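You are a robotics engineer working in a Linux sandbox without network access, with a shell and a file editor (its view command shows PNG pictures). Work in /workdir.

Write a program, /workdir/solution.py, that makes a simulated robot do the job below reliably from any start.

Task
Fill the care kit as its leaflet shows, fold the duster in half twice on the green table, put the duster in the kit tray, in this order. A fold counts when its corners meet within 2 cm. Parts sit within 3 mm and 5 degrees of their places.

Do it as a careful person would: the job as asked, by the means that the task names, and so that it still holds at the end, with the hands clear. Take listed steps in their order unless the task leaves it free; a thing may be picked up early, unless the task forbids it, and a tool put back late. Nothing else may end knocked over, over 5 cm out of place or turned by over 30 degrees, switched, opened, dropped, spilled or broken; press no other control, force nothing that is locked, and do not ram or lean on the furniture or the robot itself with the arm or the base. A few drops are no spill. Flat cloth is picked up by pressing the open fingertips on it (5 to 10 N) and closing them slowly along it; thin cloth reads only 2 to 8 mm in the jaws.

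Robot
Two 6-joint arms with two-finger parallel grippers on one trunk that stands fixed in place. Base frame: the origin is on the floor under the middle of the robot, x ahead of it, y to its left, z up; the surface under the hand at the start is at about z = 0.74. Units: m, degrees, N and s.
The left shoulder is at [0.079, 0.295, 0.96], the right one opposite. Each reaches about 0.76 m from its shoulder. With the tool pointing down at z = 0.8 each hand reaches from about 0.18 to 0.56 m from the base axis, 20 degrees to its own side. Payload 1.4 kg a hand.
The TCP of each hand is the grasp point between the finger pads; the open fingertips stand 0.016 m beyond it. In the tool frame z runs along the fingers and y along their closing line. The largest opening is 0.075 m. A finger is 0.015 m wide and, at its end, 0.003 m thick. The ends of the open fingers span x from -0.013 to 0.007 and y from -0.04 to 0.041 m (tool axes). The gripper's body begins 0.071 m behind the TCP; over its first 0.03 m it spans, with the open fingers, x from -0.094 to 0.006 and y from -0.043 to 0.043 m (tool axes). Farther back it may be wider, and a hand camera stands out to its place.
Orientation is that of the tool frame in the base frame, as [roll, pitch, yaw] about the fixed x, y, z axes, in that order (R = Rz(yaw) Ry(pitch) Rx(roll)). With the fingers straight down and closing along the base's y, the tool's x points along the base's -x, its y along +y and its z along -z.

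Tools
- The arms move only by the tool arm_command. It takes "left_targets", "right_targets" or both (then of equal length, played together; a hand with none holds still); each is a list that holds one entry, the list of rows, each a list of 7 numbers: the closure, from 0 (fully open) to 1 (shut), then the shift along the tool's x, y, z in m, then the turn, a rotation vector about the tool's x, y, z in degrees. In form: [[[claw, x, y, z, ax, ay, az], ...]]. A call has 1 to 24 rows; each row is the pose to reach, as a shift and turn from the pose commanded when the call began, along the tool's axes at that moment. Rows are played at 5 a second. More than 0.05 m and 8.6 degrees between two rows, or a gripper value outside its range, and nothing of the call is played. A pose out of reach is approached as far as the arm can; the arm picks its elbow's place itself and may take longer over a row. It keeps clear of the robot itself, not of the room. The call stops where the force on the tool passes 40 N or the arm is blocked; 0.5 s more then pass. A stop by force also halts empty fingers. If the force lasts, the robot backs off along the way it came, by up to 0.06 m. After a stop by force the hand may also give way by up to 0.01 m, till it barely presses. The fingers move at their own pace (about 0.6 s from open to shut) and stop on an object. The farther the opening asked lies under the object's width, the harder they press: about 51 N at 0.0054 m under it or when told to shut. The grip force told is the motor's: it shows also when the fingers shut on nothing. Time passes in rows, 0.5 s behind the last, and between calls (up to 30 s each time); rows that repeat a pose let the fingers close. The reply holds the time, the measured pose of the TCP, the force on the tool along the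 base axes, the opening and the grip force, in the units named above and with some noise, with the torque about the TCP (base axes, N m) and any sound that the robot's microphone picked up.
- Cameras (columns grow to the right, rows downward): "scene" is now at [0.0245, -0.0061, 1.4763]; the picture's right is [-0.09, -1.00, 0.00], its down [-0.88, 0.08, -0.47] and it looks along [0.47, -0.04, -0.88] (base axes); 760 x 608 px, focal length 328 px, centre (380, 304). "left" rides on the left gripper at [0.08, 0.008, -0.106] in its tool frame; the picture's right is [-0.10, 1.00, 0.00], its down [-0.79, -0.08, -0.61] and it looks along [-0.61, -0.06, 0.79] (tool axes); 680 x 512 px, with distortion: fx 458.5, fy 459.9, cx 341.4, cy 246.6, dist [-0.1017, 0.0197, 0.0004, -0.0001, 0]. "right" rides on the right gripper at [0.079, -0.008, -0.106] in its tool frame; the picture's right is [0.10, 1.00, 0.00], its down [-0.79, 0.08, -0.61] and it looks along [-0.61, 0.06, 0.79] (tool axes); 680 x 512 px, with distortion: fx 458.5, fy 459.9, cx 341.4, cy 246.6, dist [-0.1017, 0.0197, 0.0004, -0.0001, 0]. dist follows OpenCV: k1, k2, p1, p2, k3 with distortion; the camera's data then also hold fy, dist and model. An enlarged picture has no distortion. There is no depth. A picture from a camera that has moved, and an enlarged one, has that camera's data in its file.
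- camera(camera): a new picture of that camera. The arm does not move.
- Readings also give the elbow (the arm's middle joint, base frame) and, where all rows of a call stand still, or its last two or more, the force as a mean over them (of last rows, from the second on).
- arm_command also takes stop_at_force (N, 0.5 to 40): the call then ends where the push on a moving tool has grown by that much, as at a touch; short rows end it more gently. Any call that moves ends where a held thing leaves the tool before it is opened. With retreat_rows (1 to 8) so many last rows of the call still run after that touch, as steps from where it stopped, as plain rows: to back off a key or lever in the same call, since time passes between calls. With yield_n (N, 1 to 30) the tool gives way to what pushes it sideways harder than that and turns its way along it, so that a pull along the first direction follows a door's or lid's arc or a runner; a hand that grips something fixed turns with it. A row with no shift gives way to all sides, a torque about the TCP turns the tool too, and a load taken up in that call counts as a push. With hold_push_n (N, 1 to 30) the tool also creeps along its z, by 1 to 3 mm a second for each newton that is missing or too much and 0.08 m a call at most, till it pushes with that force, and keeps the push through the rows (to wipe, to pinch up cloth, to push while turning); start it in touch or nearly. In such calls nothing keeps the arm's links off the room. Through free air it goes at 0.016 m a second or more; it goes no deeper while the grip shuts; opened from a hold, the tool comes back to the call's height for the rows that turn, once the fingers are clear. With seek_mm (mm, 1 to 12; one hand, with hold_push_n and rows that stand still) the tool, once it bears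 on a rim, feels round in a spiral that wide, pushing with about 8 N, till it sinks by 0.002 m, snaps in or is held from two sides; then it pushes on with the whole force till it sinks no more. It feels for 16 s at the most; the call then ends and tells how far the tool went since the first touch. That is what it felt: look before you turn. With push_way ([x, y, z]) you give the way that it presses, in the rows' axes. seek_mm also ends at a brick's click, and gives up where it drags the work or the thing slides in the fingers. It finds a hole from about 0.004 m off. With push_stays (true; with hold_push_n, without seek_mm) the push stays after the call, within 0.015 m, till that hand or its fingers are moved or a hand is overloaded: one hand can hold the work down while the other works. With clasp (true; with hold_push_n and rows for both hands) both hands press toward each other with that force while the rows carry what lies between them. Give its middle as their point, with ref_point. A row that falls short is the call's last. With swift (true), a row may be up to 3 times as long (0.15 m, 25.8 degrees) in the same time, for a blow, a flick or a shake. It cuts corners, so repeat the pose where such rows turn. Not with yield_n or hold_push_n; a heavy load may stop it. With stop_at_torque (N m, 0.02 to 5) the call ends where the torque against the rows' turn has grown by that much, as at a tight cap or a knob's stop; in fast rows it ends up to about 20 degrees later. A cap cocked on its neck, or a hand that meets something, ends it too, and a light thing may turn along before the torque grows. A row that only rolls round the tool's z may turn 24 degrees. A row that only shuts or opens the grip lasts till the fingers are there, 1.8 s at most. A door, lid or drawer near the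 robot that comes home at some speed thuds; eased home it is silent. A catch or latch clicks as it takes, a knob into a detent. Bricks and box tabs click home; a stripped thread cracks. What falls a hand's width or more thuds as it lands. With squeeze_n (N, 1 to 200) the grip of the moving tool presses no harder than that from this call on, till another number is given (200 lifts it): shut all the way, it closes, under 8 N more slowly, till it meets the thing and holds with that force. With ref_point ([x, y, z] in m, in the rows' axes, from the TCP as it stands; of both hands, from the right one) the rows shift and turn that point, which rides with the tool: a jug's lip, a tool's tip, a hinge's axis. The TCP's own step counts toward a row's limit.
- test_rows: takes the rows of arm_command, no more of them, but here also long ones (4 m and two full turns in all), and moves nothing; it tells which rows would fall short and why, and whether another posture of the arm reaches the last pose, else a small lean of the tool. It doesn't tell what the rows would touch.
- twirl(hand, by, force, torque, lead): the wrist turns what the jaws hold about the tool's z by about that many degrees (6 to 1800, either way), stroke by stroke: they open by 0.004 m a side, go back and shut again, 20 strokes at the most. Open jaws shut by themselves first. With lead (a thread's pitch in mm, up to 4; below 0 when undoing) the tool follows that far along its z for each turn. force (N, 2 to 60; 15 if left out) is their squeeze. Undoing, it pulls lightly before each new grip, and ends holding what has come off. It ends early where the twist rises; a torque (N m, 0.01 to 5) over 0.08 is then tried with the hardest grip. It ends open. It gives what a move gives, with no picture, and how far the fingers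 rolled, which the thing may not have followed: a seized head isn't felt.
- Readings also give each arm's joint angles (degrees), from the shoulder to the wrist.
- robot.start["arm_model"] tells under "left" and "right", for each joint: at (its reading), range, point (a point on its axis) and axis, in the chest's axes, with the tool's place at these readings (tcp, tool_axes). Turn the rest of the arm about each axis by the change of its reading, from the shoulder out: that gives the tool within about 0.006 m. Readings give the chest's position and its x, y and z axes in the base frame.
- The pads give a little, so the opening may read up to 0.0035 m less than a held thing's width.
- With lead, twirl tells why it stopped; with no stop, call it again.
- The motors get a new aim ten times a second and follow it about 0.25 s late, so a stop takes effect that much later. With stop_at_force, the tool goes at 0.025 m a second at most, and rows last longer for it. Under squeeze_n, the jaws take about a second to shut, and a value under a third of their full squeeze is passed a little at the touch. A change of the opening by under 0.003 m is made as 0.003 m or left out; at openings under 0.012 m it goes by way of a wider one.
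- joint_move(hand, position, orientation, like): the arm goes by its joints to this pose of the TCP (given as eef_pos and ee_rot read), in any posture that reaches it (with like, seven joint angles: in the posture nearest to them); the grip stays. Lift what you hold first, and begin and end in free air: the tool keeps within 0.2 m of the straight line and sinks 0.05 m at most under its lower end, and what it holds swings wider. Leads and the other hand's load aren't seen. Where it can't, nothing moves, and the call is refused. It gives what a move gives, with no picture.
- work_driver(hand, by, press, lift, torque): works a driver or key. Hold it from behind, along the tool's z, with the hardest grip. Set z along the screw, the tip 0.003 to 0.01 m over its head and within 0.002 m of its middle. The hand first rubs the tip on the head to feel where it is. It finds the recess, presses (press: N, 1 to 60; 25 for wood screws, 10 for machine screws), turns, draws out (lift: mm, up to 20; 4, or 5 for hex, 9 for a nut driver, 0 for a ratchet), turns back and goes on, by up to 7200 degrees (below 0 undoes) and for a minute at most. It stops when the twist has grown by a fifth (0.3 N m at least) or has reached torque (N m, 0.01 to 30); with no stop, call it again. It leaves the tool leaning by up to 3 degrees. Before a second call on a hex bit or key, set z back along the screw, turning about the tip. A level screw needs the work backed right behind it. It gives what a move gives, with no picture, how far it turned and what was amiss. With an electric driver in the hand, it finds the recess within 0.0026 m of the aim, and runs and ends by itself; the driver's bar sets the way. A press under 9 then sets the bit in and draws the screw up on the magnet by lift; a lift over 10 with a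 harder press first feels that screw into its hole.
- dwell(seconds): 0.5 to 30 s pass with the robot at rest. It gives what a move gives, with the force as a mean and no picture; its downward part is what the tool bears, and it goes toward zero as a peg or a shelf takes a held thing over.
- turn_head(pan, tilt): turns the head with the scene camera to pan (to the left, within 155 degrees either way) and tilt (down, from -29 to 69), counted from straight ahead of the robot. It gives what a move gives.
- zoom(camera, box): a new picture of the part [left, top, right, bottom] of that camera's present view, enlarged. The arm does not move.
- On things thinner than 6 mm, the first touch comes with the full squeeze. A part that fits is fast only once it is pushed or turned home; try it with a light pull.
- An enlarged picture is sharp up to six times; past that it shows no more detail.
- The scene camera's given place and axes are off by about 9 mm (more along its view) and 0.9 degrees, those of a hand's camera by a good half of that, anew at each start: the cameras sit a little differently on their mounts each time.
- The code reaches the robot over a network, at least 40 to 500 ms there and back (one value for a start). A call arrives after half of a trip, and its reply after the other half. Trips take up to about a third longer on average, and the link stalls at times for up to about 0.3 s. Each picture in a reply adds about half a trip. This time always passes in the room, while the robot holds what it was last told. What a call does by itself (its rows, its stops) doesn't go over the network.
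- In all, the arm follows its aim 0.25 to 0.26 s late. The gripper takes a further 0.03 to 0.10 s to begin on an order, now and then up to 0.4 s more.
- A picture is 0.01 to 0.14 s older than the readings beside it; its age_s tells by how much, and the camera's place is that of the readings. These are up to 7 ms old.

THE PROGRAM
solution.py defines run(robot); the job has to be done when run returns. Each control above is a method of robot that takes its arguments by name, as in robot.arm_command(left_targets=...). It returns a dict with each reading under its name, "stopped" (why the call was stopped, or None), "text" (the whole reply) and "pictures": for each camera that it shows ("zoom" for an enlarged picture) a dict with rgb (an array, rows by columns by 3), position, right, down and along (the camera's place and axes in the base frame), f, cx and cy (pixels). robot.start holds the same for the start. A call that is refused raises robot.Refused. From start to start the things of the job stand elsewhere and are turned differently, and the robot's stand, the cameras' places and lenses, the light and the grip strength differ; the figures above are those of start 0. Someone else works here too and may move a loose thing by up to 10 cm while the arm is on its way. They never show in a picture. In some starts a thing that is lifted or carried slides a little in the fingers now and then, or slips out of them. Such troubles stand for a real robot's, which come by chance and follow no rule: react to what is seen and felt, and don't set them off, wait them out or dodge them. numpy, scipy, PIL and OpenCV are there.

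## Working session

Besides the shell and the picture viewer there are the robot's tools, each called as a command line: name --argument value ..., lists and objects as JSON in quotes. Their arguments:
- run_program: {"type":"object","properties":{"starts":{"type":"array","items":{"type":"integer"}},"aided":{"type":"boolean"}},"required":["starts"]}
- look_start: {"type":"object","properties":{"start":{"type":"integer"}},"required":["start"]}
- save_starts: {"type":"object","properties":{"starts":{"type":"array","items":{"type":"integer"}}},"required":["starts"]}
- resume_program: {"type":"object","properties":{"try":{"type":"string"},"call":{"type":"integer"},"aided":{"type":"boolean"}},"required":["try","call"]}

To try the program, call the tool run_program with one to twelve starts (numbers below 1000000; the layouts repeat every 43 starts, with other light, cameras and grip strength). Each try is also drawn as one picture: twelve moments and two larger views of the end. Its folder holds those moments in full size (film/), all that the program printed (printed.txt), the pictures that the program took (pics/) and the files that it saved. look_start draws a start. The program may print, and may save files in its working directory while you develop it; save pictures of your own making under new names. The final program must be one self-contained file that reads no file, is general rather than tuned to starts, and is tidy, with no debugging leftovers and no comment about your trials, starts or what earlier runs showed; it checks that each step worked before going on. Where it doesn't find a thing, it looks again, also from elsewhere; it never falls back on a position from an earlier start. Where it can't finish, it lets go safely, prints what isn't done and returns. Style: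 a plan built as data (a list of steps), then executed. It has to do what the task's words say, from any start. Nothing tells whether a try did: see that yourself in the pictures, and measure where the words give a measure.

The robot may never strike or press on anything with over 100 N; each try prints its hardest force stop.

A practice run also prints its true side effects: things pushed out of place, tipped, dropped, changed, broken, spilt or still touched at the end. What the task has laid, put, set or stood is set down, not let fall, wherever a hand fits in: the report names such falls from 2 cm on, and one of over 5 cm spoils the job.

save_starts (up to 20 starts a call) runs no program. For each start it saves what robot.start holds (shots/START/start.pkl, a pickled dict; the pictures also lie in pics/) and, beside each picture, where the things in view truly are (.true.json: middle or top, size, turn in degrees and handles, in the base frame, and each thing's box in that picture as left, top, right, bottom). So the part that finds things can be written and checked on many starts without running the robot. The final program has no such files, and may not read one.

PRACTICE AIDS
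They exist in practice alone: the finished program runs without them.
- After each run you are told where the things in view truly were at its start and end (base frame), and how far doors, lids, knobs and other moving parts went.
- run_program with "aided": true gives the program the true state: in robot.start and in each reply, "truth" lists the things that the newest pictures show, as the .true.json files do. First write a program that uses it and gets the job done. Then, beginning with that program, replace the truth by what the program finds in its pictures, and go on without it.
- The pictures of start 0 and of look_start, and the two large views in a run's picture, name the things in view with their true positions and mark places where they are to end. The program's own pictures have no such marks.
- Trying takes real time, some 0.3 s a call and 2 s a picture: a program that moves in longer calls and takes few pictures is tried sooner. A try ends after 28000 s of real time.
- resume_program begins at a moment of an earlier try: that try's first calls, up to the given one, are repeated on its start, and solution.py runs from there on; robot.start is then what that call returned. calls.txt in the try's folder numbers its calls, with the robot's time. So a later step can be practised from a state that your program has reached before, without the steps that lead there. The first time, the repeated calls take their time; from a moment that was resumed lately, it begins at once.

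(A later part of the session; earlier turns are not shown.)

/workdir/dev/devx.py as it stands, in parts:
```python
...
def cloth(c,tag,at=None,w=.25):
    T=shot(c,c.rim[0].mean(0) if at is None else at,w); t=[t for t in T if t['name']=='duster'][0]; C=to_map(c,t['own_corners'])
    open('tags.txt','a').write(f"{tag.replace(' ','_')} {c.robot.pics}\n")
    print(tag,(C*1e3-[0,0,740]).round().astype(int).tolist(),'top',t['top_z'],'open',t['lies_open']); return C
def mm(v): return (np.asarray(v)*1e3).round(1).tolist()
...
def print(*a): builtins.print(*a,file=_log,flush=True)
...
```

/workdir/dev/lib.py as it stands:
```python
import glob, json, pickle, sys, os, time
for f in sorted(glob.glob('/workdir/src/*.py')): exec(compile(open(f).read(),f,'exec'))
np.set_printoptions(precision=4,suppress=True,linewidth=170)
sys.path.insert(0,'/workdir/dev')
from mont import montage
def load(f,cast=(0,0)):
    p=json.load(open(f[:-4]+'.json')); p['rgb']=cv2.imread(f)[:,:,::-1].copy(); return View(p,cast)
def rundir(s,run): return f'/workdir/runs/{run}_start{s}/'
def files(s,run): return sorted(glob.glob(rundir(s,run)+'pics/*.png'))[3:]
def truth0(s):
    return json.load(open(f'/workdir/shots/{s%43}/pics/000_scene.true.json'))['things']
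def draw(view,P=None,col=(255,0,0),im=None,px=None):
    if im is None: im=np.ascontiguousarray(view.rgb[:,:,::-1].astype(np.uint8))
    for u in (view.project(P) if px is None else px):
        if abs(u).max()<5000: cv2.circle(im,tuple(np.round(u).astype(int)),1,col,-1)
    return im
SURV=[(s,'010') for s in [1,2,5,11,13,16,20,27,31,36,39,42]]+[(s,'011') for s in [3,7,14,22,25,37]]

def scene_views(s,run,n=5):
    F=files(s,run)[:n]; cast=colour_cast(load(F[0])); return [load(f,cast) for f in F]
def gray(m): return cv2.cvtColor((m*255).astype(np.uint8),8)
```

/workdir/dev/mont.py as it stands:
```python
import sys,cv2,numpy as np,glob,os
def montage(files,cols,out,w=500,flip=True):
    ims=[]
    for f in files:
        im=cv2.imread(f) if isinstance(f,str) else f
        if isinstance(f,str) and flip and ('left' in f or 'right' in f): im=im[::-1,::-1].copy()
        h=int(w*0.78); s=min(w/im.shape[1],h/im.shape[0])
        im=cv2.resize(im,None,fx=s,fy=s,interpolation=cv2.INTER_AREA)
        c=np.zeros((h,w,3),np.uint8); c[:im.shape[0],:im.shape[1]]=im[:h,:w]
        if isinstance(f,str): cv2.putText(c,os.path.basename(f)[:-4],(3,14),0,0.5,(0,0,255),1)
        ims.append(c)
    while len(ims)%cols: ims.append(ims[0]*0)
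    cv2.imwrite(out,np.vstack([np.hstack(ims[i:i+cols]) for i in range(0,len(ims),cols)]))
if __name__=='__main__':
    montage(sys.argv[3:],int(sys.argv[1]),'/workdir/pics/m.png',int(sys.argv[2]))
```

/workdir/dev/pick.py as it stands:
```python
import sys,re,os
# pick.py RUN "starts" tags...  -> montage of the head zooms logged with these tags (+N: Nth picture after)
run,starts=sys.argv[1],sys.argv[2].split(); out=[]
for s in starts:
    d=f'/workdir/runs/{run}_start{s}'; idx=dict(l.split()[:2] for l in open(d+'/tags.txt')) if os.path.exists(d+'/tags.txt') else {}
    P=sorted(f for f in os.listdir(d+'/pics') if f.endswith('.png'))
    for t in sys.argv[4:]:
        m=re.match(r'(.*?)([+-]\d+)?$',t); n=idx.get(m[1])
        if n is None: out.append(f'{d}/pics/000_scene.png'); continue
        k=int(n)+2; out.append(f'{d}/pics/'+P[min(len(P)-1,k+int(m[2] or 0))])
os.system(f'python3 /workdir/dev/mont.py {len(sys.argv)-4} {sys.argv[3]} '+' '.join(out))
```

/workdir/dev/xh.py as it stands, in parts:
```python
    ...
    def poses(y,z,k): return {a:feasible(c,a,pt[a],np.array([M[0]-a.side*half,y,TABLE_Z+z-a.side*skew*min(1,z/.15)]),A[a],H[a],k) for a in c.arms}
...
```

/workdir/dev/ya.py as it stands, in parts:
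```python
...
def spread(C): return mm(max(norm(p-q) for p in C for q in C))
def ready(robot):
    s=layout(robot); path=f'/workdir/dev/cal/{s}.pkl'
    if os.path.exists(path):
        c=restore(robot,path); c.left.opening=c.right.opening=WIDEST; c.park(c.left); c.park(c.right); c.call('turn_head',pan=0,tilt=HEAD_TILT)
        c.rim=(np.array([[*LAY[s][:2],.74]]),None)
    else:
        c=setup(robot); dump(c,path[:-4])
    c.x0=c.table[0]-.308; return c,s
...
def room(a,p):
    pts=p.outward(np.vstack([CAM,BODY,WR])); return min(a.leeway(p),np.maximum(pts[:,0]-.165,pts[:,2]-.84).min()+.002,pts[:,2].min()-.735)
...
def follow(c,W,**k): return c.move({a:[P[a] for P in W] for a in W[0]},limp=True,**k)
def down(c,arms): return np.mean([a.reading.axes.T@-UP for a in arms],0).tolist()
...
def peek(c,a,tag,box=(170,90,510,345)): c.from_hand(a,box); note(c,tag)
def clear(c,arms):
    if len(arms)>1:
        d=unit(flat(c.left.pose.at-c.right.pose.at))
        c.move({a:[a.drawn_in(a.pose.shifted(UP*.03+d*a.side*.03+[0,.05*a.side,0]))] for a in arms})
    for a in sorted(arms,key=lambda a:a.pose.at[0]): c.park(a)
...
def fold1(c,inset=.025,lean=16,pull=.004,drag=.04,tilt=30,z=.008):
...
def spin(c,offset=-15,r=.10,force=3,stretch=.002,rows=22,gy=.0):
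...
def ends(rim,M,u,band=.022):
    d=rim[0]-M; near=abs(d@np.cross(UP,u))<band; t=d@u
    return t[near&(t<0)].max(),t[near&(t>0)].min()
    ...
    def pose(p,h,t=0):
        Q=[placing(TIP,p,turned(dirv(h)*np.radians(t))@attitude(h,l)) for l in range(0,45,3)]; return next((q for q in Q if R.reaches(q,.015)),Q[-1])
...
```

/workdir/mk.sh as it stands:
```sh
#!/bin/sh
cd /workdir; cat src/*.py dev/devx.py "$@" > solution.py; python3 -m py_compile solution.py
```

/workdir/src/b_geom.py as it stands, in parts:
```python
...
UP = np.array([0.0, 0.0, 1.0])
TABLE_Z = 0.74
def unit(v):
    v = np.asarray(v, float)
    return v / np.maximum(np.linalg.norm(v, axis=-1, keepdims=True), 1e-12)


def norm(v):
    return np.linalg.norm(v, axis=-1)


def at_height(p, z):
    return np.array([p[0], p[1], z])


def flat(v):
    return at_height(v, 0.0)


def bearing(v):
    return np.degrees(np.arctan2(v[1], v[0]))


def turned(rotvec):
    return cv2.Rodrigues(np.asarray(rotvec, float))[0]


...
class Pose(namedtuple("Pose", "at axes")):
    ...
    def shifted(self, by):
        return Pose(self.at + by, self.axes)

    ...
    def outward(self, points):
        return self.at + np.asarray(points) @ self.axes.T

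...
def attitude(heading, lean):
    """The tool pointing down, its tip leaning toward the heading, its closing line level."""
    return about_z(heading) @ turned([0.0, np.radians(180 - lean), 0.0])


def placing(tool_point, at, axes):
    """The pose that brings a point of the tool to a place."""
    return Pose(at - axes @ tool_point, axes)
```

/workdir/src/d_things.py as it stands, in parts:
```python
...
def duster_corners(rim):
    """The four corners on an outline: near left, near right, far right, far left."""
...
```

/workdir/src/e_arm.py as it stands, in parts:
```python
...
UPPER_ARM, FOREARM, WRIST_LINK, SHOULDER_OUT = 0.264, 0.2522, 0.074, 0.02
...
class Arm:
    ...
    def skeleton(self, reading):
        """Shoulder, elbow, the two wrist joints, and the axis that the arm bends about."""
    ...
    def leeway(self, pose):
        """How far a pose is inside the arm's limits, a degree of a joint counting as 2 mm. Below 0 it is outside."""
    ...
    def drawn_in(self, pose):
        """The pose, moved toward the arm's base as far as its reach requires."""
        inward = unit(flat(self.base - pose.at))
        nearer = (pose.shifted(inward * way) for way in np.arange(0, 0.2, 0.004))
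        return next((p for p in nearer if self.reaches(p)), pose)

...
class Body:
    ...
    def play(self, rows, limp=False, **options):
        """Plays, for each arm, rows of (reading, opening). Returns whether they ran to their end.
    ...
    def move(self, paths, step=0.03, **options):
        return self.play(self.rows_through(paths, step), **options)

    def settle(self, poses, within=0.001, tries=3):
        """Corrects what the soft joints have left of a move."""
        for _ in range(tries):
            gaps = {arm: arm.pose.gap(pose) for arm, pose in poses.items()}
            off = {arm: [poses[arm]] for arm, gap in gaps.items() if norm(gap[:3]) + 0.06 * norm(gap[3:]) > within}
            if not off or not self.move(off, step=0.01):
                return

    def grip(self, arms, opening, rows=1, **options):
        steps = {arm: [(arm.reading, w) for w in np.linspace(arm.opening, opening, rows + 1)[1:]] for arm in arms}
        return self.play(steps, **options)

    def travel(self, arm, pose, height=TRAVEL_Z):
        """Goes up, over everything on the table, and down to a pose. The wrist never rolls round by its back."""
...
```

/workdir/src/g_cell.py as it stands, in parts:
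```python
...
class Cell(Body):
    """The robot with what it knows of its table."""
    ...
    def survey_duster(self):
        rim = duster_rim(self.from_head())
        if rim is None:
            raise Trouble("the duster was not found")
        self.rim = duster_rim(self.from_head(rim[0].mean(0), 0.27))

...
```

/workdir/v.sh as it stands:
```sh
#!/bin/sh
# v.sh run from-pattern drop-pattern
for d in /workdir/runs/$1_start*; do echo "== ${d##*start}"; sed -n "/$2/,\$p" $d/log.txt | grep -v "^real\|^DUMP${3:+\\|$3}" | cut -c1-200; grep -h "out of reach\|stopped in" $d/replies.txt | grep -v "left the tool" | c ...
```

```bash
cd /workdir && cat > dev/t32.py <<'EOF'
exec(open('/workdir/dev/lib.py').read())
exec(open('/workdir/dev/ya.py').read())
class R: start=pickle.load(open('shots/0/start.pkl','rb'))
c=Cell(R)
for a in c.arms: a.aim=lambda p:p
def parts(self,pose):
    reading=pose
    shoulder, elbow, pitch, wrist, across = self.skeleton(reading)
    link, forearm, span = unit(wrist - pitch), unit(pitch - elbow), norm(pitch - shoulder)
    bend = np.degrees(np.arctan2(np.cross(forearm, link) @ across, forearm @ link))
    roll = np.degrees(np.arccos(np.clip(reading.axes[:, 0] @ np.cross(across, link), -1, 1)))
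    return round((UPPER_ARM + FOREARM - span)*1e3), round(88 - abs(bend - 13.8)), round(118 - roll)
a=c.left
T2=np.array([-.002,0,.016])
for lean in (20,28,36):
  for y in (.0,.07,.15):
    print('lean',lean,'y',y)
    for x,z,t in ((.36,.74,0),(.43,.74,0),(.5,.74,0),(.5,.92,0),(.5,.92,12),(.42,.84,20),(.35,.75,30),(.35,.75,0),(.35,.75,-20),(.5,.75,-20)):
        p=placing(T2,np.array([x,y,z]),turned(-Y*np.radians(t))@attitude(90,-lean))
        print('  ',(x,z,t),parts(a,p),end='')
    print()
EOF
python3 dev/t32.py
```

```text
lean 20 y 0.0
   (0.36, 0.74, 0) (191, 74, -7)   (0.43, 0.74, 0) (129, 63, -2)   (0.5, 0.74, 0) (64, 49, 2)   (0.5, 0.92, 0) (26, 16, 2)   (0.5, 0.92, 12) (69, 38, 2)   (0.42, 0.84, 20) (192, 75, -3)   (0.35, 0.75, 30) (289, 59, -8)   (0.35, 0.75, 0) (199, 74, -8)   (0.35, 0.75, -20) (130, 46, -4)   (0.5, 0.75, -20) (-10, 0, 5)
lean 20 y 0.07
   (0.36, 0.74, 0) (220, 75, 4)   (0.43, 0.74, 0) (153, 64, 8)   (0.5, 0.74, 0) (85, 50, 11)   (0.5, 0.92, 0) (45, 18, 11)   (0.5, 0.92, 12) (90, 39, 10)   (0.42, 0.84, 20) (221, 76, 6)   (0.35, 0.75, 30) (331, 52, 1)   (0.35, 0.75, 0) (229, 74, 3)   (0.35, 0.75, -20) (154, 45, 7)   (0.5, 0.75, -20) (8, 7, 13)
lean 20 y 0.15
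   (0.36, 0.74, 0) (236, 72, 18)   (0.43, 0.74, 0) (166, 61, 20)   (0.5, 0.74, 0) (96, 49, 21)   (0.5, 0.92, 0) (55, 17, 21)   (0.5, 0.92, 12) (101, 37, 21)   (0.42, 0.84, 20) (238, 74, 19)   (0.35, 0.75, 30) (359, 50, 17)   (0.35, 0.75, 0) (246, 71, 18)   (0.35, 0.75, -20) (167, 42, 20)   (0.5, 0.75, -20) (17, 8, 22)
lean 28 y 0.0
   (0.36, 0.74, 0) (207, 83, -6)   (0.43, 0.74, 0) (142, 71, 0)   (0.5, 0.74, 0) (76, 56, 3)   (0.5, 0.92, 0) (43, 26, 3)   (0.5, 0.92, 12) (84, 45, 3)   (0.42, 0.84, 20) (206, 83, -1)   (0.35, 0.75, 30) (299, 48, -5)   (0.35, 0.75, 0) (216, 83, -7)   (0.35, 0.75, -20) (150, 55, -4)   (0.5, 0.75, -20) (6, 13, 6)
lean 28 y 0.07
   (0.36, 0.74, 0) (231, 82, 6)   (0.43, 0.74, 0) (162, 69, 10)   (0.5, 0.74, 0) (93, 55, 13)   (0.5, 0.92, 0) (58, 25, 13)   (0.5, 0.92, 12) (100, 44, 12)   (0.42, 0.84, 20) (230, 82, 9)   (0.35, 0.75, 30) (335, 43, 5)   (0.35, 0.75, 0) (240, 81, 5)   (0.35, 0.75, -20) (168, 52, 8)   (0.5, 0.75, -20) (19, 15, 14)
lean 28 y 0.15
   (0.36, 0.74, 0) (238, 75, 22)   (0.43, 0.74, 0) (168, 64, 23)   (0.5, 0.74, 0) (98, 51, 24)   (0.5, 0.92, 0) (63, 20, 24)   (0.5, 0.92, 12) (106, 40, 24)   (0.42, 0.84, 20) (239, 77, 23)   (0.35, 0.75, 30) (353, 47, 21)   (0.35, 0.75, 0) (249, 75, 22)   (0.35, 0.75, -20) (174, 45, 23)   (0.5, 0.75, -20) (24, 12, 25)
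lean 36 y 0.0
   (0.36, 0.74, 0) (219, 83, -5)   (0.43, 0.74, 0) (153, 79, 0)   (0.5, 0.74, 0) (85, 63, 4)   (0.5, 0.92, 0) (59, 34, 4)   (0.5, 0.92, 12) (97, 53, 4)   (0.42, 0.84, 20) (217, 85, 1)   (0.35, 0.75, 30) (303, 38, -3)   (0.35, 0.75, 0) (229, 83, -6)   (0.35, 0.75, -20) (168, 65, -4)   (0.5, 0.75, -20) (21, 25, 5)
lean 36 y 0.07
   (0.36, 0.74, 0) (237, 88, 8)   (0.43, 0.74, 0) (167, 74, 11)   (0.5, 0.74, 0) (97, 60, 14)   (0.5, 0.92, 0) (70, 30, 14)   (0.5, 0.92, 12) (109, 49, 14)   (0.42, 0.84, 20) (236, 88, 11)   (0.35, 0.75, 30) (332, 37, 8)   (0.35, 0.75, 0) (248, 88, 7)   (0.35, 0.75, -20) (181, 58, 10)   (0.5, 0.75, -20) (30, 22, 15)
lean 36 y 0.15
   (0.36, 0.74, 0) (237, 77, 26)   (0.43, 0.74, 0) (167, 65, 26)   (0.5, 0.74, 0) (97, 52, 27)   (0.5, 0.92, 0) (69, 23, 27)   (0.5, 0.92, 12) (109, 42, 27)   (0.42, 0.84, 20) (237, 79, 26)   (0.35, 0.75, 30) (341, 46, 26)   (0.35, 0.75, 0) (247, 77, 26)   (0.35, 0.75, -20) (179, 48, 26)   (0.5, 0.75, -20) (29, 15, 27)
```

```bash
cd /workdir && for r in 040 041 042; do for d in runs/${r}_start*; do echo "$d $(grep GAPS $d/log.txt | tr '\n' ' ')"; done; done; cat runs/042_start0/log.txt | cut -c1-220; python3 dev/pick.py 042 "0 10 14" 520 fold1 turned
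```

```text
runs/040_start0 GAPS [-2.9, -8.0] [1.1, -4.0] GAPS [5.1, -2.9] [4.0, 1.1] angle -3 len 320.8 
runs/040_start10 GAPS [-2.9, -8.0] [-3.0, -7.0] GAPS [3.0, -4.0] [6.0, -3.0] angle -3 len 320.8 
runs/040_start14 GAPS [-3.0, -6.0] [-1.0, -6.0] GAPS [1.0, -5.0] [5.0, -1.0] angle -6 len 315.2 
runs/040_start22 GAPS [-1.1, -9.0] [-0.1, -5.0] GAPS [4.0, -2.0] [5.0, 0.9] angle -2 len 318.2 
runs/040_start29 GAPS [-0.8, -14.0] [-12.8, -15.2] GAPS [11.0, -3.9] [14.2, -13.8] angle -4 len 311.7 
runs/040_start9 GAPS [-0.9, -12.0] [-5.9, -10.1] GAPS [7.1, -4.9] [8.1, -8.9] angle -13 len 319.2 
runs/041_start0 GAPS [-2.9, -8.0] [2.1, -3.0] GAPS [4.1, -4.9] [3.0, 2.1] angle -4 len 320.4 
runs/041_start10 GAPS [-2.9, -9.0] [1.0, -4.0] GAPS [5.0, -5.0] [5.0, 1.0] angle -3 len 320.8 
runs/041_start14 GAPS [-3.0, -7.0] [-1.0, -6.0] GAPS [4.0, -3.0] [5.0, -1.0] angle -3 len 321.4 
runs/041_start28 GAPS [-4.0, -8.0] [1.0, -3.0] GAPS [5.0, -5.0] [5.0, 2.0] angle -3 len 321.6 
runs/041_start29 GAPS [-2.9, -7.0] [-2.9, -5.0] GAPS [3.0, -4.0] [6.0, -0.9] angle -3 len 319.8 
runs/041_start8 GAPS [-2.1, -10.0] [1.0, -3.0] GAPS [7.0, -3.0] [4.0, 2.0] angle -3 len 320.6 
runs/042_start0 GAPS [-2.8, -9.0] [1.1, -3.0] GAPS [5.1, -4.9] [4.0, 0.1] angle -2 len 320.7 
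runs/042_start10 GAPS [-1.9, -8.0] [0.0, -5.0] GAPS [5.0, -3.0] [5.0, 0.0] angle -3 len 320.6 
runs/042_start14 GAPS [-2.0, -6.0] [-0.0, -5.0] GAPS [1.0, -5.0] [5.0, -1.0] angle -5 len 315.5 
runs/042_start28 GAPS [-3.0, -8.0] [-0.0, -4.0] GAPS [5.0, -4.0] [5.0, 1.0] angle -4 len 321.8 
runs/042_start29 GAPS [-1.9, -7.0] [-1.9, -6.0] GAPS [4.0, -4.0] [6.0, -1.9] angle -2 len 319.4 
runs/042_start8 GAPS [-2.0, -9.0] [1.0, -4.0] GAPS [6.0, -4.0] [6.0, -0.0] angle -3 len 321.5 
start [[248, 201, 1], [262, -123, 1], [585, -115, 1], [570, 208, 1]] top 0.743 open 1.0
 shut [[3.7, -0.5, 0.7], [1.4, 0.9, -2.0]] [0.0018, 0.0018] None
 plan [('L', 16, 0), ('L', 16, 0), (0, 34), (12, 20), (18, 93), (30, 58), (30, 51)]
fold1 [[496, 198, 1], [493, -126, 1], [494, -129, 2], [493, 189, 2]] top 0.756 open 0.53
GAPS [-2.8, -9.0] [1.1, -3.0]
 spinplan [[(135, 22), (159, 22)], [(153, 22), (111, 22)], [(152, 22), (52, 22)]]
 spun None [1.6, -1.0] [[6.3, -0.8, 0.8], [1.0, 0.9, -1.1]]
turned [[274, 85, 1], [594, 70, 1], [598, 70, 2], [279, 80, 2]] top 0.756 open 0.51
GAPS [5.1, -4.9] [4.0, 0.1] angle -2 len 320.7
VAR {} {}
 shut [[15.9, -6.4, -0.6], [11.8, 6.2, -2.5]] [0.0018, 0.003] None
pinched [[306, 76, 2], [593, 69, 1], [597, 69, 2], [306, 74, 7]] top 0.758 open 0.48
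 gath [32.6, -0.9, -0.9, 27.4] half 56.2 corner-tip [9.9, 7.9]
dragged [[277, 79, 162], [459, 81, 1], [461, 82, 2], [277, 76, 167]] top 0.92 open 0.33
  dragged SPREAD 247.2 far T-B [2.0, 1.0] held T-B [0.1, -3.0] held-far [-183.0, -4.1]
 F 460.0 [459.6, 81.7] dir 0
_laid [[428, 79, 11], [459, 81, 1], [462, 82, 2], [430, 76, 16]] top 0.77 open 0.27
  laid SPREAD 35.4 far T-B [3.0, 1.1] held T-B [2.1, -3.0] held-far [-31.4, -4.5]
      far moved [0.5, 0.0] z [11.0, 16.0]
_open [[422, 82, 21], [459, 80, 1], [462, 82, 2], [449, 78, 12]] top 0.769 open 0.27
  open SPREAD 44.3 far T-B [3.0, 2.1] held T-B [27.1, -3.5] held-far [-25.0, -1.4]
      far moved [0.5, -0.5] z [21.0, 12.0]
 ironed [[37.6, -2.6, 2.8], [36.0, 4.5, 0.7]] None
 plan [('L', 28, 0), ('L', 28, 0), (5, 61), (15, 54), (15, 114), (-25, 28), (5, 106), (-18, 71), (-25, 49), (-25, 39), ('L', 28, 0), ('L', 28, 0)]
_END [[505, 77, 7], [524, 64, 1], [527, 65, 2], [516, 63, 10]] top 0.765 open 0.28
  END SPREAD 25.6 far T-B [3.0, 1.1] held T-B [11.2, -13.8] held-far [-15.1, 5.2]
      far moved [65.8, -16.9] z [7.0, 10.0]
fold2 [[505, 77, 7], [524, 64, 1], [527, 65, 2], [516, 63, 10]] top 0.765 open 0.28
slid [[504, 109, 6], [522, 97, 1], [525, 98, 2], [514, 95, 10]] top 0.766 open 0.28
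  slid SPREAD 24.0 far T-B [3.0, 1.1] held T-B [10.2, -13.8] held-far [-14.6, 4.3]
  by 36.7 [-1.3, 32.5]
 in [-1.7, 0.2, 0.7] None 40 wall 110.1
scooped [[504, 109, 6], [522, 96, 1], [526, 97, 2], [514, 95, 9]] top 0.765 open 0.25
 w 0.002 moved [0.3, -0.5]
  scooped SPREAD 25.4 far T-B [4.0, 1.1] held T-B [10.2, -13.8] held-far [-15.1, 5.2]
 room [(74, 40, 0), (74, 25, 0), (14, 14, 0), (49, 10, 0), (67, 10, 0), (94, 25, 0), (52, 38, 0), (42, 40, 0)]
hang [[451, -159, 44], [388, -70, 1], [388, -67, 2], [451, -160, 55]] top 0.943 open 0.16
  air [[31.3, -45.0, 18.5], [-31.3, 44.0, -24.5], [-31.3, 47.0, -23.5], [31.3, -46.0, 29.5]]
put [[441, -183, 23], [388, -87, 1], [391, -89, 2], [447, -206, 18]] top 0.78 open 0.32
  put SPREAD 133.5 far T-B [2.0, -2.0] held T-B [5.4, -22.9] held-far [54.3, -106.6]
final [[440, -183, 23], [388, -87, 1], [391, -89, 2], [447, -205, 18]] top 0.776 open 0.33
  TRAY SPREAD 132.6 far T-B [2.0, -2.0] held T-B [6.4, -21.9] held-far [53.8, -106.1]
 at [29.2, 135.5, 6.0]
real 358
```

View /workdir/pics/m.png

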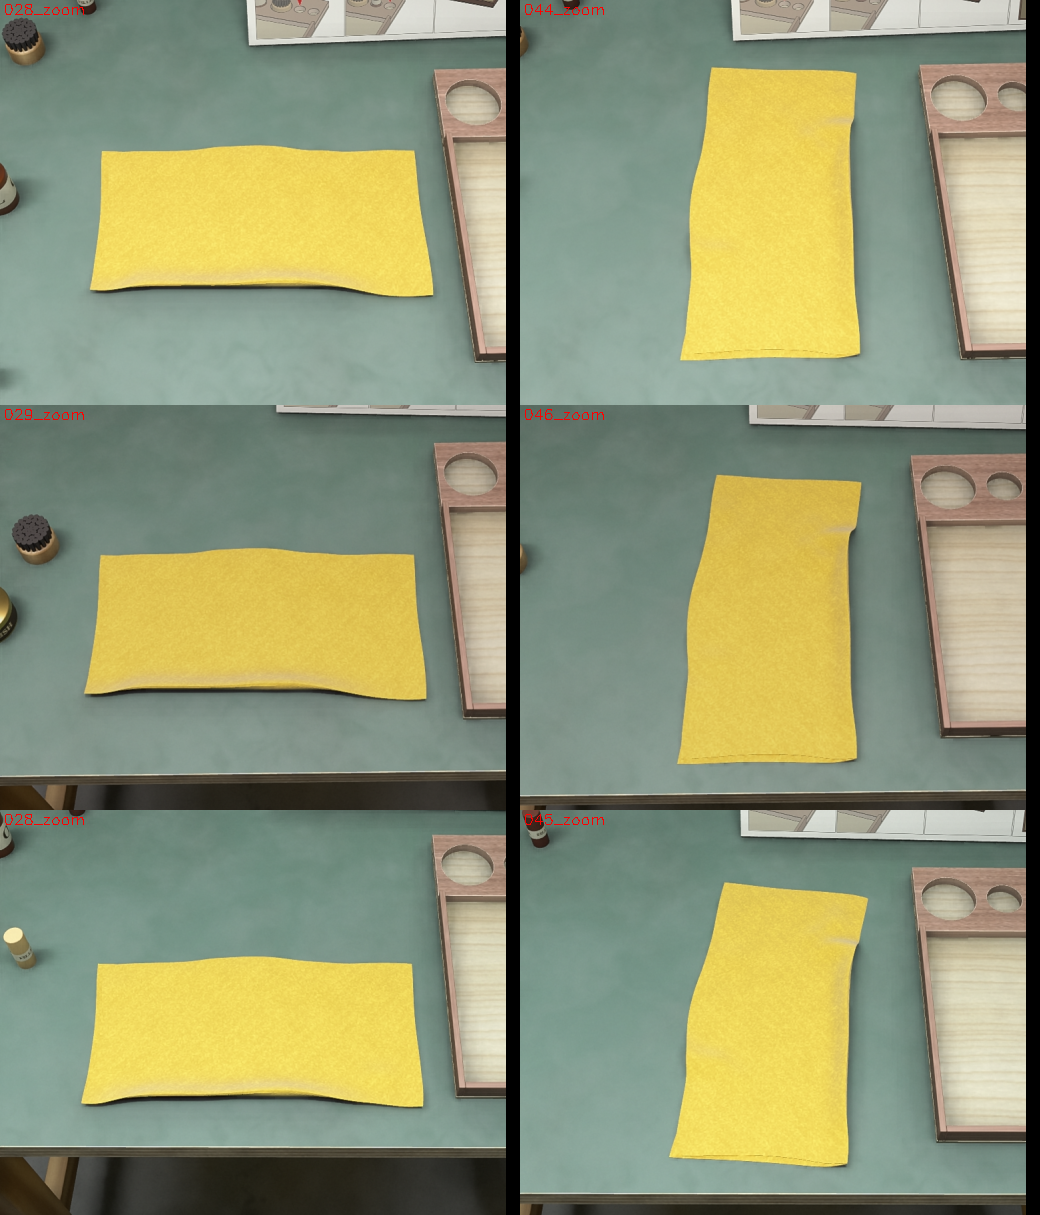

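```bash
cd /workdir
cat > dev/yc.py <<'EOF'
TI=np.array([-.003,0,.016])
def inner(c,m,u,half,lean,tilt):
    T=turned(-u*np.radians(tilt)); P={}; ts=[]
    for a in c.arms:
        opts=[(t,placing(TI,m+u*half*a.side,T@attitude(bearing(u*a.side)-a.side*t,-lean))) for t in range(0,25,3)]
        t,P[a]=next((o for o in opts if a.leeway(o[1])>.005),None) or max(opts,key=lambda o:a.leeway(o[1])); ts+=[t,round(room(a,P[a])*1e3)]
    c.info.append(tuple(ts)); return P
def stroke(c,poses,w,force,to=0.,travel=True,pt=TI,out=0.,u=Y,n=None):
    arms=list(poses); c.grip(arms,w)
    if travel:
        for a,p in poses.items(): c.travel(a,p.shifted(-p.axes[:,2]*.04),height=.84)
    low={a:p.shifted(UP*.006) for a,p in poses.items()}
    c.move({a:[p] for a,p in low.items()},step=.01); c.settle(low)
    c.play({a:[(a.reading.shifted(u*a.side*out*min(1,i/6)),w) for i in range(9)] for a in arms},limp=True,hold_push_n=force,push_way=down(c,arms))
    print(' down',[mm(a.pose.outward(pt)-p.outward(pt)) for a,p in poses.items()]); peek(c,c.left,'down')
    n=n or min(20,int((w-to)/.0032)); ws=[w]*2+list(np.linspace(w,to,n+1)[1:])+[to]*2
    c.play({a:[(a.reading,x) for x in ws] for a in arms},limp=True,hold_push_n=force,push_way=down(c,arms))
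    print(' shut',[mm(a.pose.outward(pt)-p.outward(pt)) for a,p in poses.items()],[a.width for a in arms],c.stopped and c.stopped[:60])
def fold2(c,C,w=.069,force=10,il=.004,ir=.016,lean=31,tilt=30,drag=.04,z=.009,out=.003,to=0.,pull=.002,H=.15):
    R,Lf=c.right,c.left; c.info=[]; c.survey_duster(); K=duster_corners(c.rim)
    n=unit(flat(C[1]+C[2]-C[0]-C[3])); u=np.cross(UP,n); M=at_height(C.mean(0)-u*.08,TABLE_Z); t0,t1=ends(c.rim,M,u,.035); gap=((C[3]+C[2]-C[0]-C[1])/2)@u
    a,b=t0+ir,t1-abs(gap)-il; M=M+u*(a+b)/2; half=(b-a)/2; print(' width',mm(t1-t0),'gap',mm(gap),'half',mm(half))
    P=inner(c,M,u,half,lean,0); stroke(c,P,w,force,to,out=out,u=u); peek(c,Lf,'jaws'); peek(c,R,'jawsR')
    if to:
        c.move({a:[a.pose.shifted(UP*.004)] for a in c.arms},step=.004,limp=True); c.grip(c.arms,0,4,limp=True); peek(c,Lf,'jaws2')
    D=cloth(c,'_pinched',M,.22); print(' gath B0 B1 T2 T3',mm(abs((D-C)@n)),'sideways',mm((D-C)@u))
    got={a:a.pose.outward(TI) for a in c.arms}; half=norm(got[R]-got[Lf])/2+pull; M=at_height((got[R]+got[Lf])/2,TABLE_Z)
    end=np.array([max(.345,c.x0+.06),M[1],TABLE_Z+z]); top=end+XX*(H-.01+drag)+UP*(H-z)
    follow(c,[inner(c,M+UP*.03,u,half,lean,0),inner(c,(M+UP*H)*.7+top*.3,u,half,lean,0),inner(c,top,Y,half,lean,12)],step=.015)
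    D=cloth(c,'_hang',top-UP*.08,.2); print(' hang z',mm(D[:,2]-top[2])); peek(c,Lf,'hang')
    follow(c,[inner(c,m,Y,half,lean,t) for m,t in (((top+end+XX*.02)/2-UP*drag*.2,tilt*.6),(end+XX*.02+UP*.006,tilt),(end,tilt))],step=.012)
    def st(tag):
        D=cloth(c,'_'+tag,end+XX*.06,.15); print(' ',tag,'SPREAD',spread(D),'x',mm((D-D.mean(0))[:,0]),'y',mm((D-D.mean(0))[:,1])); return D
    st('laid'); print(' plan',c.info)
    c.grip(c.arms,.026,4,limp=True); st('open'); peek(c,Lf,'open')
    c.move({a:[a.drawn_in(a.pose.shifted(-a.pose.axes[:,2]*d-XX*e)) for d,e in((.012,.003),(.05,.006))] for a in c.arms},step=.008,limp=True)
    clear(c,c.arms); return st('END')
EOF
cat > dev/y1.py <<'EOF'
def experiment(robot):
    c,s=ready(robot); fold1(c); C=spin(c)
    J={0:dict(),10:dict(il=.009),14:dict(w=.075,force=8),28:dict(to=.02),29:dict(w=.056,il=.002),8:dict(force=13,il=.006,lean=35)}[s]; print('VAR',J)
    fold2(c,C,**J)
EOF
./mk.sh dev/ya.py dev/yc.py dev/y1.py
```

```text
(no output)
```

run_program --starts '[0,10,14,28,29,8]' --aided true

```text
start 0: the program ran to its end; ended at 126 s after 64 calls; force stops 0; side effects: none; picture: runs/043_start0/film.png
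truly, at the start (base frame, m): polish tin middle [0.356, 0.335, 0.755], turned 120.0 degrees; oil bottle middle [0.445, 0.283, 0.779], turned 68.0 degrees; buffing brush middle [0.637, 0.288, 0.759], turned 42.0 degrees; filler stick middle [0.701, 0.227, 0.765], turned -64.0 degrees; filler stick middle [0.264, 0.264, 0.765], turned -78.0 degrees; duster middle [0.423, 0.032, 0.74], its own corners [[0.253, 0.196, 0.741], [0.262, -0.128, 0.741], [0.585, -0.125, 0.741], [0.576, 0.198, 0.741]], 100% lying open; green table top [0.535, -0.02, 0.74], turned -90.0 degrees; kit tray top [0.389, -0.286, 0.745], turned -90.0 degrees; kit tray middle [0.43, -0.286, 0.753], turned -90.0 degrees
truly, at the end (base frame, m): polish tin middle [0.356, 0.335, 0.755], turned 120.0 degrees; oil bottle middle [0.445, 0.283, 0.779], turned 68.0 degrees; buffing brush middle [0.637, 0.288, 0.759], turned 42.0 degrees; filler stick middle [0.701, 0.227, 0.765], turned -64.0 degrees; filler stick middle [0.264, 0.264, 0.765], turned -78.0 degrees; duster middle [0.409, 0.019, 0.748], its own corners [[0.488, 0.113, 0.747], [0.455, 0.102, 0.741], [0.461, 0.115, 0.742], [0.441, 0.113, 0.741]], 27% lying open; green table top [0.535, -0.02, 0.74], turned -90.0 degrees; kit tray top [0.389, -0.281, 0.745], turned -90.0 degrees

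start 10: the program ran to its end; ended at 143 s after 65 calls; force stops 0; side effects: none; picture: runs/043_start10/film.png
truly, at the start (base frame, m): polish tin middle [0.428, 0.342, 0.755], turned -80.0 degrees; oil bottle middle [0.648, 0.422, 0.779], turned -50.0 degrees; buffing brush middle [0.514, 0.308, 0.759], turned -131.0 degrees; filler stick middle [0.561, 0.388, 0.765], turned 73.0 degrees; filler stick middle [0.338, 0.396, 0.765], turned 82.0 degrees; duster middle [0.489, 0.084, 0.74], its own corners [[0.312, 0.242, 0.741], [0.333, -0.081, 0.741], [0.655, -0.067, 0.741], [0.635, 0.256, 0.741]], 100% lying open; green table top [0.585, 0.03, 0.74], turned -90.0 degrees; kit tray top [0.439, -0.236, 0.745], turned -90.0 degrees; kit tray middle [0.48, -0.236, 0.753], turned -90.0 degrees
truly, at the end (base frame, m): polish tin middle [0.428, 0.342, 0.755], turned -80.0 degrees; oil bottle middle [0.648, 0.422, 0.779], turned -50.0 degrees; buffing brush middle [0.514, 0.308, 0.759], turned -131.0 degrees; filler stick middle [0.561, 0.388, 0.765], turned 73.0 degrees; filler stick middle [0.338, 0.396, 0.765], turned 82.0 degrees; duster middle [0.43, 0.066, 0.753], its own corners [[0.494, 0.179, 0.741], [0.486, 0.126, 0.747], [0.49, 0.142, 0.746], [0.437, 0.137, 0.741]], 23% lying open; green table top [0.585, 0.03, 0.74], turned -90.0 degrees; kit tray top [0.423, -0.233, 0.745], turned -87.0 degrees

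start 14: the program ran to its end; ended at 133 s after 64 calls; force stops 0; side effects: none; picture: runs/043_start14/film.png
truly, at the start (base frame, m): polish tin middle [0.423, 0.418, 0.755], turned 28.0 degrees; oil bottle middle [0.679, 0.383, 0.779], turned -144.0 degrees; buffing brush middle [0.544, 0.39, 0.759], turned 39.0 degrees; filler stick middle [0.738, 0.304, 0.765], turned 170.0 degrees; filler stick middle [0.523, 0.318, 0.765], turned 159.0 degrees; duster middle [0.537, 0.109, 0.74], its own corners [[0.358, 0.264, 0.741], [0.383, -0.058, 0.741], [0.705, -0.04, 0.741], [0.68, 0.282, 0.741]], 100% lying open; green table top [0.635, 0.03, 0.74], turned -90.0 degrees; kit tray top [0.489, -0.236, 0.745], turned -90.0 degrees; kit tray middle [0.53, -0.236, 0.753], turned -90.0 degrees
truly, at the end (base frame, m): polish tin middle [0.423, 0.418, 0.755], turned 28.0 degrees; oil bottle middle [0.679, 0.383, 0.779], turned -144.0 degrees; buffing brush middle [0.544, 0.39, 0.759], turned 39.0 degrees; filler stick middle [0.738, 0.304, 0.765], turned 170.0 degrees; filler stick middle [0.523, 0.318, 0.765], turned 159.0 degrees; duster middle [0.466, 0.059, 0.75], its own corners [[0.526, 0.168, 0.743], [0.506, 0.148, 0.745], [0.504, 0.157, 0.745], [0.502, 0.151, 0.741]], 26% lying open; green table top [0.635, 0.03, 0.74], turned -90.0 degrees; kit tray top [0.46, -0.236, 0.745], turned -85.0 degrees

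start 28: the program ran to its end; ended at 131 s after 67 calls; force stops 1, the hardest at 42 N; side effects: none; picture: runs/043_start28/film.png
truly, at the start (base frame, m): polish tin middle [0.632, 0.287, 0.755], turned 166.0 degrees; oil bottle middle [0.336, 0.251, 0.779], turned -75.0 degrees; buffing brush middle [0.282, 0.401, 0.759], turned -177.0 degrees; filler stick middle [0.551, 0.331, 0.765], turned 133.0 degrees; filler stick middle [0.334, 0.373, 0.765], turned -18.0 degrees; duster middle [0.435, 0.049, 0.74], its own corners [[0.238, 0.181, 0.741], [0.303, -0.136, 0.741], [0.621, -0.077, 0.741], [0.556, 0.239, 0.741]], 100% lying open; green table top [0.535, -0.02, 0.74], turned -90.0 degrees; kit tray top [0.389, -0.286, 0.745], turned -90.0 degrees; kit tray middle [0.43, -0.286, 0.753], turned -90.0 degrees
truly, at the end (base frame, m): polish tin middle [0.632, 0.287, 0.755], turned 166.0 degrees; oil bottle middle [0.336, 0.251, 0.779], turned -75.0 degrees; buffing brush middle [0.282, 0.401, 0.759], turned -177.0 degrees; filler stick middle [0.551, 0.331, 0.765], turned 133.0 degrees; filler stick middle [0.334, 0.373, 0.765], turned -18.0 degrees; duster middle [0.425, -0.003, 0.755], its own corners [[0.439, 0.065, 0.741], [0.525, 0.032, 0.741], [0.47, 0.109, 0.741], [0.465, 0.069, 0.741]], 29% lying open; green table top [0.535, -0.02, 0.74], turned -90.0 degrees; kit tray top [0.364, -0.282, 0.745], turned -87.0 degrees

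start 29: the program ran to its end; ended at 129 s after 64 calls; force stops 0; side effects: none; picture: runs/043_start29/film.png
truly, at the start (base frame, m): polish tin middle [0.556, 0.252, 0.755], turned -106.0 degrees; oil bottle middle [0.402, 0.236, 0.779], turned -160.0 degrees; buffing brush middle [0.468, 0.302, 0.759], turned -52.0 degrees; filler stick middle [0.468, 0.389, 0.765], turned -61.0 degrees; filler stick middle [0.609, 0.331, 0.765], turned 7.0 degrees; duster middle [0.549, 0.019, 0.74], its own corners [[0.373, 0.178, 0.741], [0.391, -0.145, 0.741], [0.714, -0.133, 0.741], [0.696, 0.189, 0.741]], 100% lying open; green table top [0.635, -0.02, 0.74], turned -90.0 degrees; kit tray top [0.489, -0.286, 0.745], turned -90.0 degrees; kit tray middle [0.53, -0.286, 0.753], turned -90.0 degrees
truly, at the end (base frame, m): polish tin middle [0.556, 0.252, 0.755], turned -106.0 degrees; oil bottle middle [0.402, 0.236, 0.779], turned -160.0 degrees; buffing brush middle [0.468, 0.302, 0.759], turned -52.0 degrees; filler stick middle [0.468, 0.389, 0.765], turned -61.0 degrees; filler stick middle [0.609, 0.331, 0.765], turned 7.0 degrees; duster middle [0.47, 0.026, 0.75], its own corners [[0.518, 0.131, 0.742], [0.523, 0.12, 0.744], [0.523, 0.126, 0.743], [0.474, 0.113, 0.741]], 27% lying open; green table top [0.635, -0.02, 0.74], turned -90.0 degrees; kit tray top [0.473, -0.285, 0.745], turned -87.0 degrees

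start 8: the program ran to its end; ended at 137 s after 63 calls; force stops 1, the hardest at 44 N; side effects: none; picture: runs/043_start8/film.png
truly, at the start (base frame, m): polish tin middle [0.301, 0.248, 0.755], turned 179.0 degrees; oil bottle middle [0.621, 0.328, 0.779], turned 78.0 degrees; buffing brush middle [0.386, 0.275, 0.759], turned 40.0 degrees; filler stick middle [0.478, 0.333, 0.765], turned -32.0 degrees; filler stick middle [0.456, 0.285, 0.765], turned -167.0 degrees; duster middle [0.434, 0.024, 0.74], its own corners [[0.269, 0.193, 0.741], [0.268, -0.131, 0.741], [0.591, -0.137, 0.741], [0.592, 0.186, 0.741]], 100% lying open; green table top [0.535, -0.02, 0.74], turned -90.0 degrees; kit tray top [0.389, -0.286, 0.745], turned -90.0 degrees; kit tray middle [0.43, -0.286, 0.753], turned -90.0 degrees
truly, at the end (base frame, m): polish tin middle [0.301, 0.248, 0.755], turned 179.0 degrees; oil bottle middle [0.621, 0.328, 0.779], turned 78.0 degrees; buffing brush middle [0.386, 0.275, 0.759], turned 40.0 degrees; filler stick middle [0.478, 0.333, 0.765], turned -32.0 degrees; filler stick middle [0.456, 0.285, 0.765], turned -167.0 degrees; duster middle [0.43, 0.033, 0.752], its own corners [[0.499, 0.141, 0.743], [0.483, 0.096, 0.753], [0.477, 0.122, 0.744], [0.469, 0.126, 0.741]], 25% lying open; green table top [0.535, -0.02, 0.74], turned -90.0 degrees; kit tray top [0.358, -0.277, 0.745], turned -87.0 degrees
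```

```bash
cd /workdir && ./v.sh 043 VAR; python3 dev/pick.py 043 "0 10 28 29" 330 down jaws hang _END
```

```text
== 0
VAR {}
 width 154.1 gap -1.2 half 66.5
 down [[1.2, -6.9, 2.3], [-0.7, -1.0, 9.8]]
 shut [[2.9, -14.8, 2.5], [-1.5, -0.4, 9.1]] [0.0022, 0.0] None
_pinched [[301, 98, 1], [564, 77, 1], [569, 81, 2], [309, 95, 2]] top 0.768 open 0.47
 gath B0 B1 T2 T3 [23.2, 31.9, 30.2, 26.2] sideways [10.0, 9.4, 12.5, 11.2]
_hang [[498, 123, 1], [543, 93, 12], [550, 110, 17], [514, 121, 25]] top 0.889 open 0.2
 hang z [-149.0, -138.0, -133.0, -125.0]
_laid [[494, 119, 8], [466, 103, 4], [468, 118, 5], [456, 114, 1]] top 0.776 open 0.26
  laid SPREAD 38.8 x [22.9, -4.8, -3.1, -15.0] y [5.1, -10.3, 4.7, 0.5]
 plan [(0, 32, 3, 8), (0, 29, 3, 9), (0, 31, 3, 12), (0, 25, 0, 19), (0, 19, 0, 12), (0, 11, 3, 10), (0, 5, 3, 6)]
_open [[495, 118, 7], [467, 103, 3], [470, 118, 4], [452, 114, 1]] top 0.773 open 0.26
  open SPREAD 43.5 x [23.9, -3.8, -1.1, -19.0] y [4.4, -10.1, 5.0, 0.7]
_END [[484, 122, 7], [451, 110, 1], [457, 123, 2], [437, 121, 1]] top 0.772 open 0.27
  END SPREAD 47.4 x [26.7, -6.1, -0.3, -20.3] y [2.7, -8.9, 4.2, 1.9]
== 10
VAR {'il': 0.009}
 width 156.5 gap -1.8 half 64.9
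 down [[0.7, -3.8, 0.2], [0.5, -0.4, 9.4]]
 shut [[3.2, -12.1, 0.9], [0.7, 1.3, 10.4]] [0.0019, 0.0] None
_pinched [[315, 122, 1], [601, 106, 1], [605, 109, 2], [360, 131, 1]] top 0.772 open 0.48
 gath B0 B1 T2 T3 [17.5, 17.8, 17.9, 58.5] sideways [9.1, 11.9, 13.9, 25.7]
_hang [[519, 175, 1], [534, 124, 13], [544, 126, 3], [478, 123, 26]] top 0.89 open 0.22
 hang z [-149.0, -137.0, -147.0, -124.0]
_laid [[488, 174, 1], [480, 121, 8], [483, 138, 6], [431, 132, 1]] top 0.791 open 0.23
  laid SPREAD 70.8 x [17.3, 9.6, 12.5, -39.4] y [32.9, -20.2, -3.2, -9.5]
 plan [(0, 33, 3, 10), (0, 37, 3, 11), (0, 39, 0, 6), (0, 33, 0, 18), (0, 28, 0, 11), (0, 11, 3, 9), (0, 5, 3, 6)]
_open [[488, 174, 1], [480, 121, 7], [484, 137, 6], [431, 132, 1]] top 0.791 open 0.23
  open SPREAD 70.8 x [17.0, 9.4, 13.3, -39.7] y [33.1, -19.9, -3.9, -9.3]
_END [[488, 174, 1], [480, 121, 7], [484, 137, 6], [431, 132, 1]] top 0.791 open 0.23
  END SPREAD 70.8 x [17.0, 9.4, 13.3, -39.7] y [33.1, -19.9, -3.9, -9.3]
== 14
VAR {'w': 0.075, 'force': 8}
 width 154.2 gap -2.3 half 66.0
 down [[1.5, -4.3, 0.2], [0.2, -0.4, 7.3]]
 shut [[6.4, -13.0, 0.1], [2.0, 1.2, 8.5]] [0.0029, 0.0] None
_pinched [[352, 122, 1], [628, 103, 1], [633, 105, 2], [369, 127, 1]] top 0.77 open 0.49
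 gath B0 B1 T2 T3 [17.3, 23.8, 24.9, 31.7] sideways [13.0, 12.6, 15.6, 22.9]
_hang [[506, 162, 1], [542, 138, 10], [559, 139, 10], [528, 148, 9]] top 0.88 open 0.22
 hang z [-149.0, -140.0, -140.0, -141.0]
_laid [[504, 161, 4], [484, 140, 6], [482, 149, 6], [481, 143, 1]] top 0.78 open 0.24
  laid SPREAD 29.4 x [16.3, -3.8, -5.7, -6.8] y [12.7, -8.2, 0.8, -5.2]
 plan [(0, 33, 0, 6), (0, 39, 0, 7), (0, 37, 0, 8), (0, 33, 0, 19), (0, 29, 0, 13), (0, 11, 0, 6), (0, 5, 3, 8)]
_open [[505, 161, 3], [485, 140, 6], [483, 149, 5], [480, 143, 1]] top 0.778 open 0.24
  open SPREAD 30.9 x [16.8, -3.3, -5.2, -8.3] y [12.7, -8.2, 0.8, -5.2]
_END [[505, 160, 3], [485, 140, 5], [483, 149, 5], [481, 143, 1]] top 0.773 open 0.26
  END SPREAD 29.5 x [16.5, -3.5, -5.5, -7.5] y [12.0, -8.0, 1.0, -5.0]
right hand out of reach, approached as far as the arm can: row 1 (row 1: the arm can't take that pose from this posture; short by 
== 28
VAR {'to': 0.02}
 width 155.5 gap -1.2 half 67.2
 down [[0.2, -6.5, 1.8], [1.7, -6.7, 8.7]]
 shut [[-0.1, -12.6, 2.1], [2.9, -6.4, 9.1]] [0.0199, 0.0193] None
_pinched [[304, 87, 1], [585, 64, 1], [566, 78, 1], [316, 81, 2]] top 0.771 open 0.44
 gath B0 B1 T2 T3 [28.8, 11.2, 35.8, 35.8] sideways [4.8, 2.3, 12.9, 4.2]
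_hang [[469, 62, 1], [582, -5, 1], [538, 71, 9], [527, 63, 12]] top 0.905 open 0.16
 hang z [-149.0, -149.0, -141.0, -138.0]
_laid [[444, 58, 1], [531, 24, 1], [473, 103, 1], [469, 62, 1]] top 0.787 open 0.28
  laid SPREAD 98.0 x [-35.3, 51.7, -6.2, -10.2] y [-3.7, -37.8, 41.3, 0.3]
 plan [(0, 28, 0, 5), (0, 24, 0, 8), (0, 27, 0, 11), (0, 21, 0, 24), (0, 15, 0, 18), (0, 7, 0, 9), (3, 8, 0, 5)]
_open [[445, 58, 1], [531, 25, 1], [476, 102, 1], [471, 62, 1]] top 0.784 open 0.28
  open SPREAD 94.6 x [-35.8, 50.2, -4.7, -9.7] y [-3.7, -36.8, 40.3, 0.3]
_END [[445, 58, 1], [531, 25, 1], [476, 102, 1], [471, 62, 1]] top 0.783 open 0.29
  END SPREAD 94.6 x [-35.8, 50.2, -4.7, -9.7] y [-3.7, -36.8, 40.3, 0.3]
stopped in row 1 (right hand): the force on the tool passed its limit at 42 N (the readings are from after the stop); the commande
== 29
VAR {'w': 0.056, 'il': 0.002}
 width 155.0 gap -2.7 half 67.2
 down [[-0.5, -5.0, -1.4], [1.3, -1.2, 9.4]]
 shut [[-0.2, -13.4, -2.0], [0.1, -0.2, 10.3]] [0.0021, 0.0] None
_pinched [[374, 101, 1], [652, 74, 1], [653, 77, 2], [401, 103, 1]] top 0.767 open 0.47
 gath B0 B1 T2 T3 [27.0, 14.6, 18.8, 51.4] sideways [14.1, 6.9, 10.6, 22.9]
_hang [[554, 132, 1], [564, 112, 2], [564, 116, 2], [563, 114, 23]] top 0.882 open 0.24
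 hang z [-149.0, -148.0, -148.0, -127.0]
_laid [[508, 135, 1], [512, 124, 4], [511, 130, 3], [464, 116, 1]] top 0.775 open 0.26
  laid SPREAD 48.8 x [9.1, 13.3, 12.2, -34.6] y [8.6, -2.3, 3.6, -9.9]
 plan [(0, 33, 3, 12), (0, 39, 0, 6), (0, 9, 0, 7), (0, 28, 0, 18), (0, 29, 0, 13), (0, 11, 0, 7), (0, 5, 3, 8)]
_open [[509, 135, 2], [514, 124, 3], [513, 130, 3], [465, 116, 1]] top 0.775 open 0.27
  open SPREAD 49.8 x [8.6, 13.8, 12.7, -35.1] y [8.6, -2.3, 3.7, -9.9]
_END [[509, 135, 2], [514, 124, 4], [514, 130, 3], [465, 116, 1]] top 0.775 open 0.27
  END SPREAD 50.7 x [8.4, 13.5, 13.5, -35.4] y [8.6, -2.3, 3.7, -9.9]
== 8
VAR {'force': 13, 'il': 0.006, 'lean': 35}
 width 156.1 gap -1.2 half 66.4
 down [[1.3, -5.7, 2.5], [4.7, -4.9, 18.1]]
 shut [[3.0, -7.1, 4.0], [5.6, -5.4, 17.3]] [0.0024, 0.0] None
_pinched [[297, 97, 1], [566, 78, 1], [571, 80, 2], [324, 104, 1]] top 0.772 open 0.49
 gath B0 B1 T2 T3 [20.2, 30.9, 31.0, 42.5] sideways [14.2, 15.2, 16.2, 26.5]
_hang [[526, 126, 1], [532, 84, 13], [542, 99, 17], [544, 102, 21]] top 0.907 open 0.19
 hang z [-149.0, -137.0, -133.0, -129.0]
_laid [[495, 132, 2], [478, 87, 14], [472, 112, 4], [464, 116, 1]] top 0.809 open 0.22
  laid SPREAD 49.2 x [17.1, 0.9, -5.0, -13.0] y [20.2, -24.8, 0.3, 4.3]
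 plan [(0, 24, 3, 13), (0, 27, 0, 8), (0, 29, 0, 10), (0, 23, 0, 23), (0, 17, 0, 18), (0, 4, 0, 4), (0, -2, 0, -2)]
_open [[497, 132, 3], [480, 87, 14], [474, 113, 5], [467, 117, 1]] top 0.803 open 0.24
  open SPREAD 49.0 x [17.1, 0.9, -5.0, -13.0] y [19.7, -25.3, 0.8, 4.8]
_END [[497, 132, 3], [480, 87, 13], [474, 113, 4], [467, 117, 1]] top 0.801 open 0.25
  END SPREAD 48.8 x [17.1, 0.9, -5.0, -13.0] y [19.7, -25.3, 0.8, 4.8]
stopped in row 2 (right hand): the force on the tool passed its limit at 44 N (the readings are from after the stop); the commande
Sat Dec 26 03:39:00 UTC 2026
```

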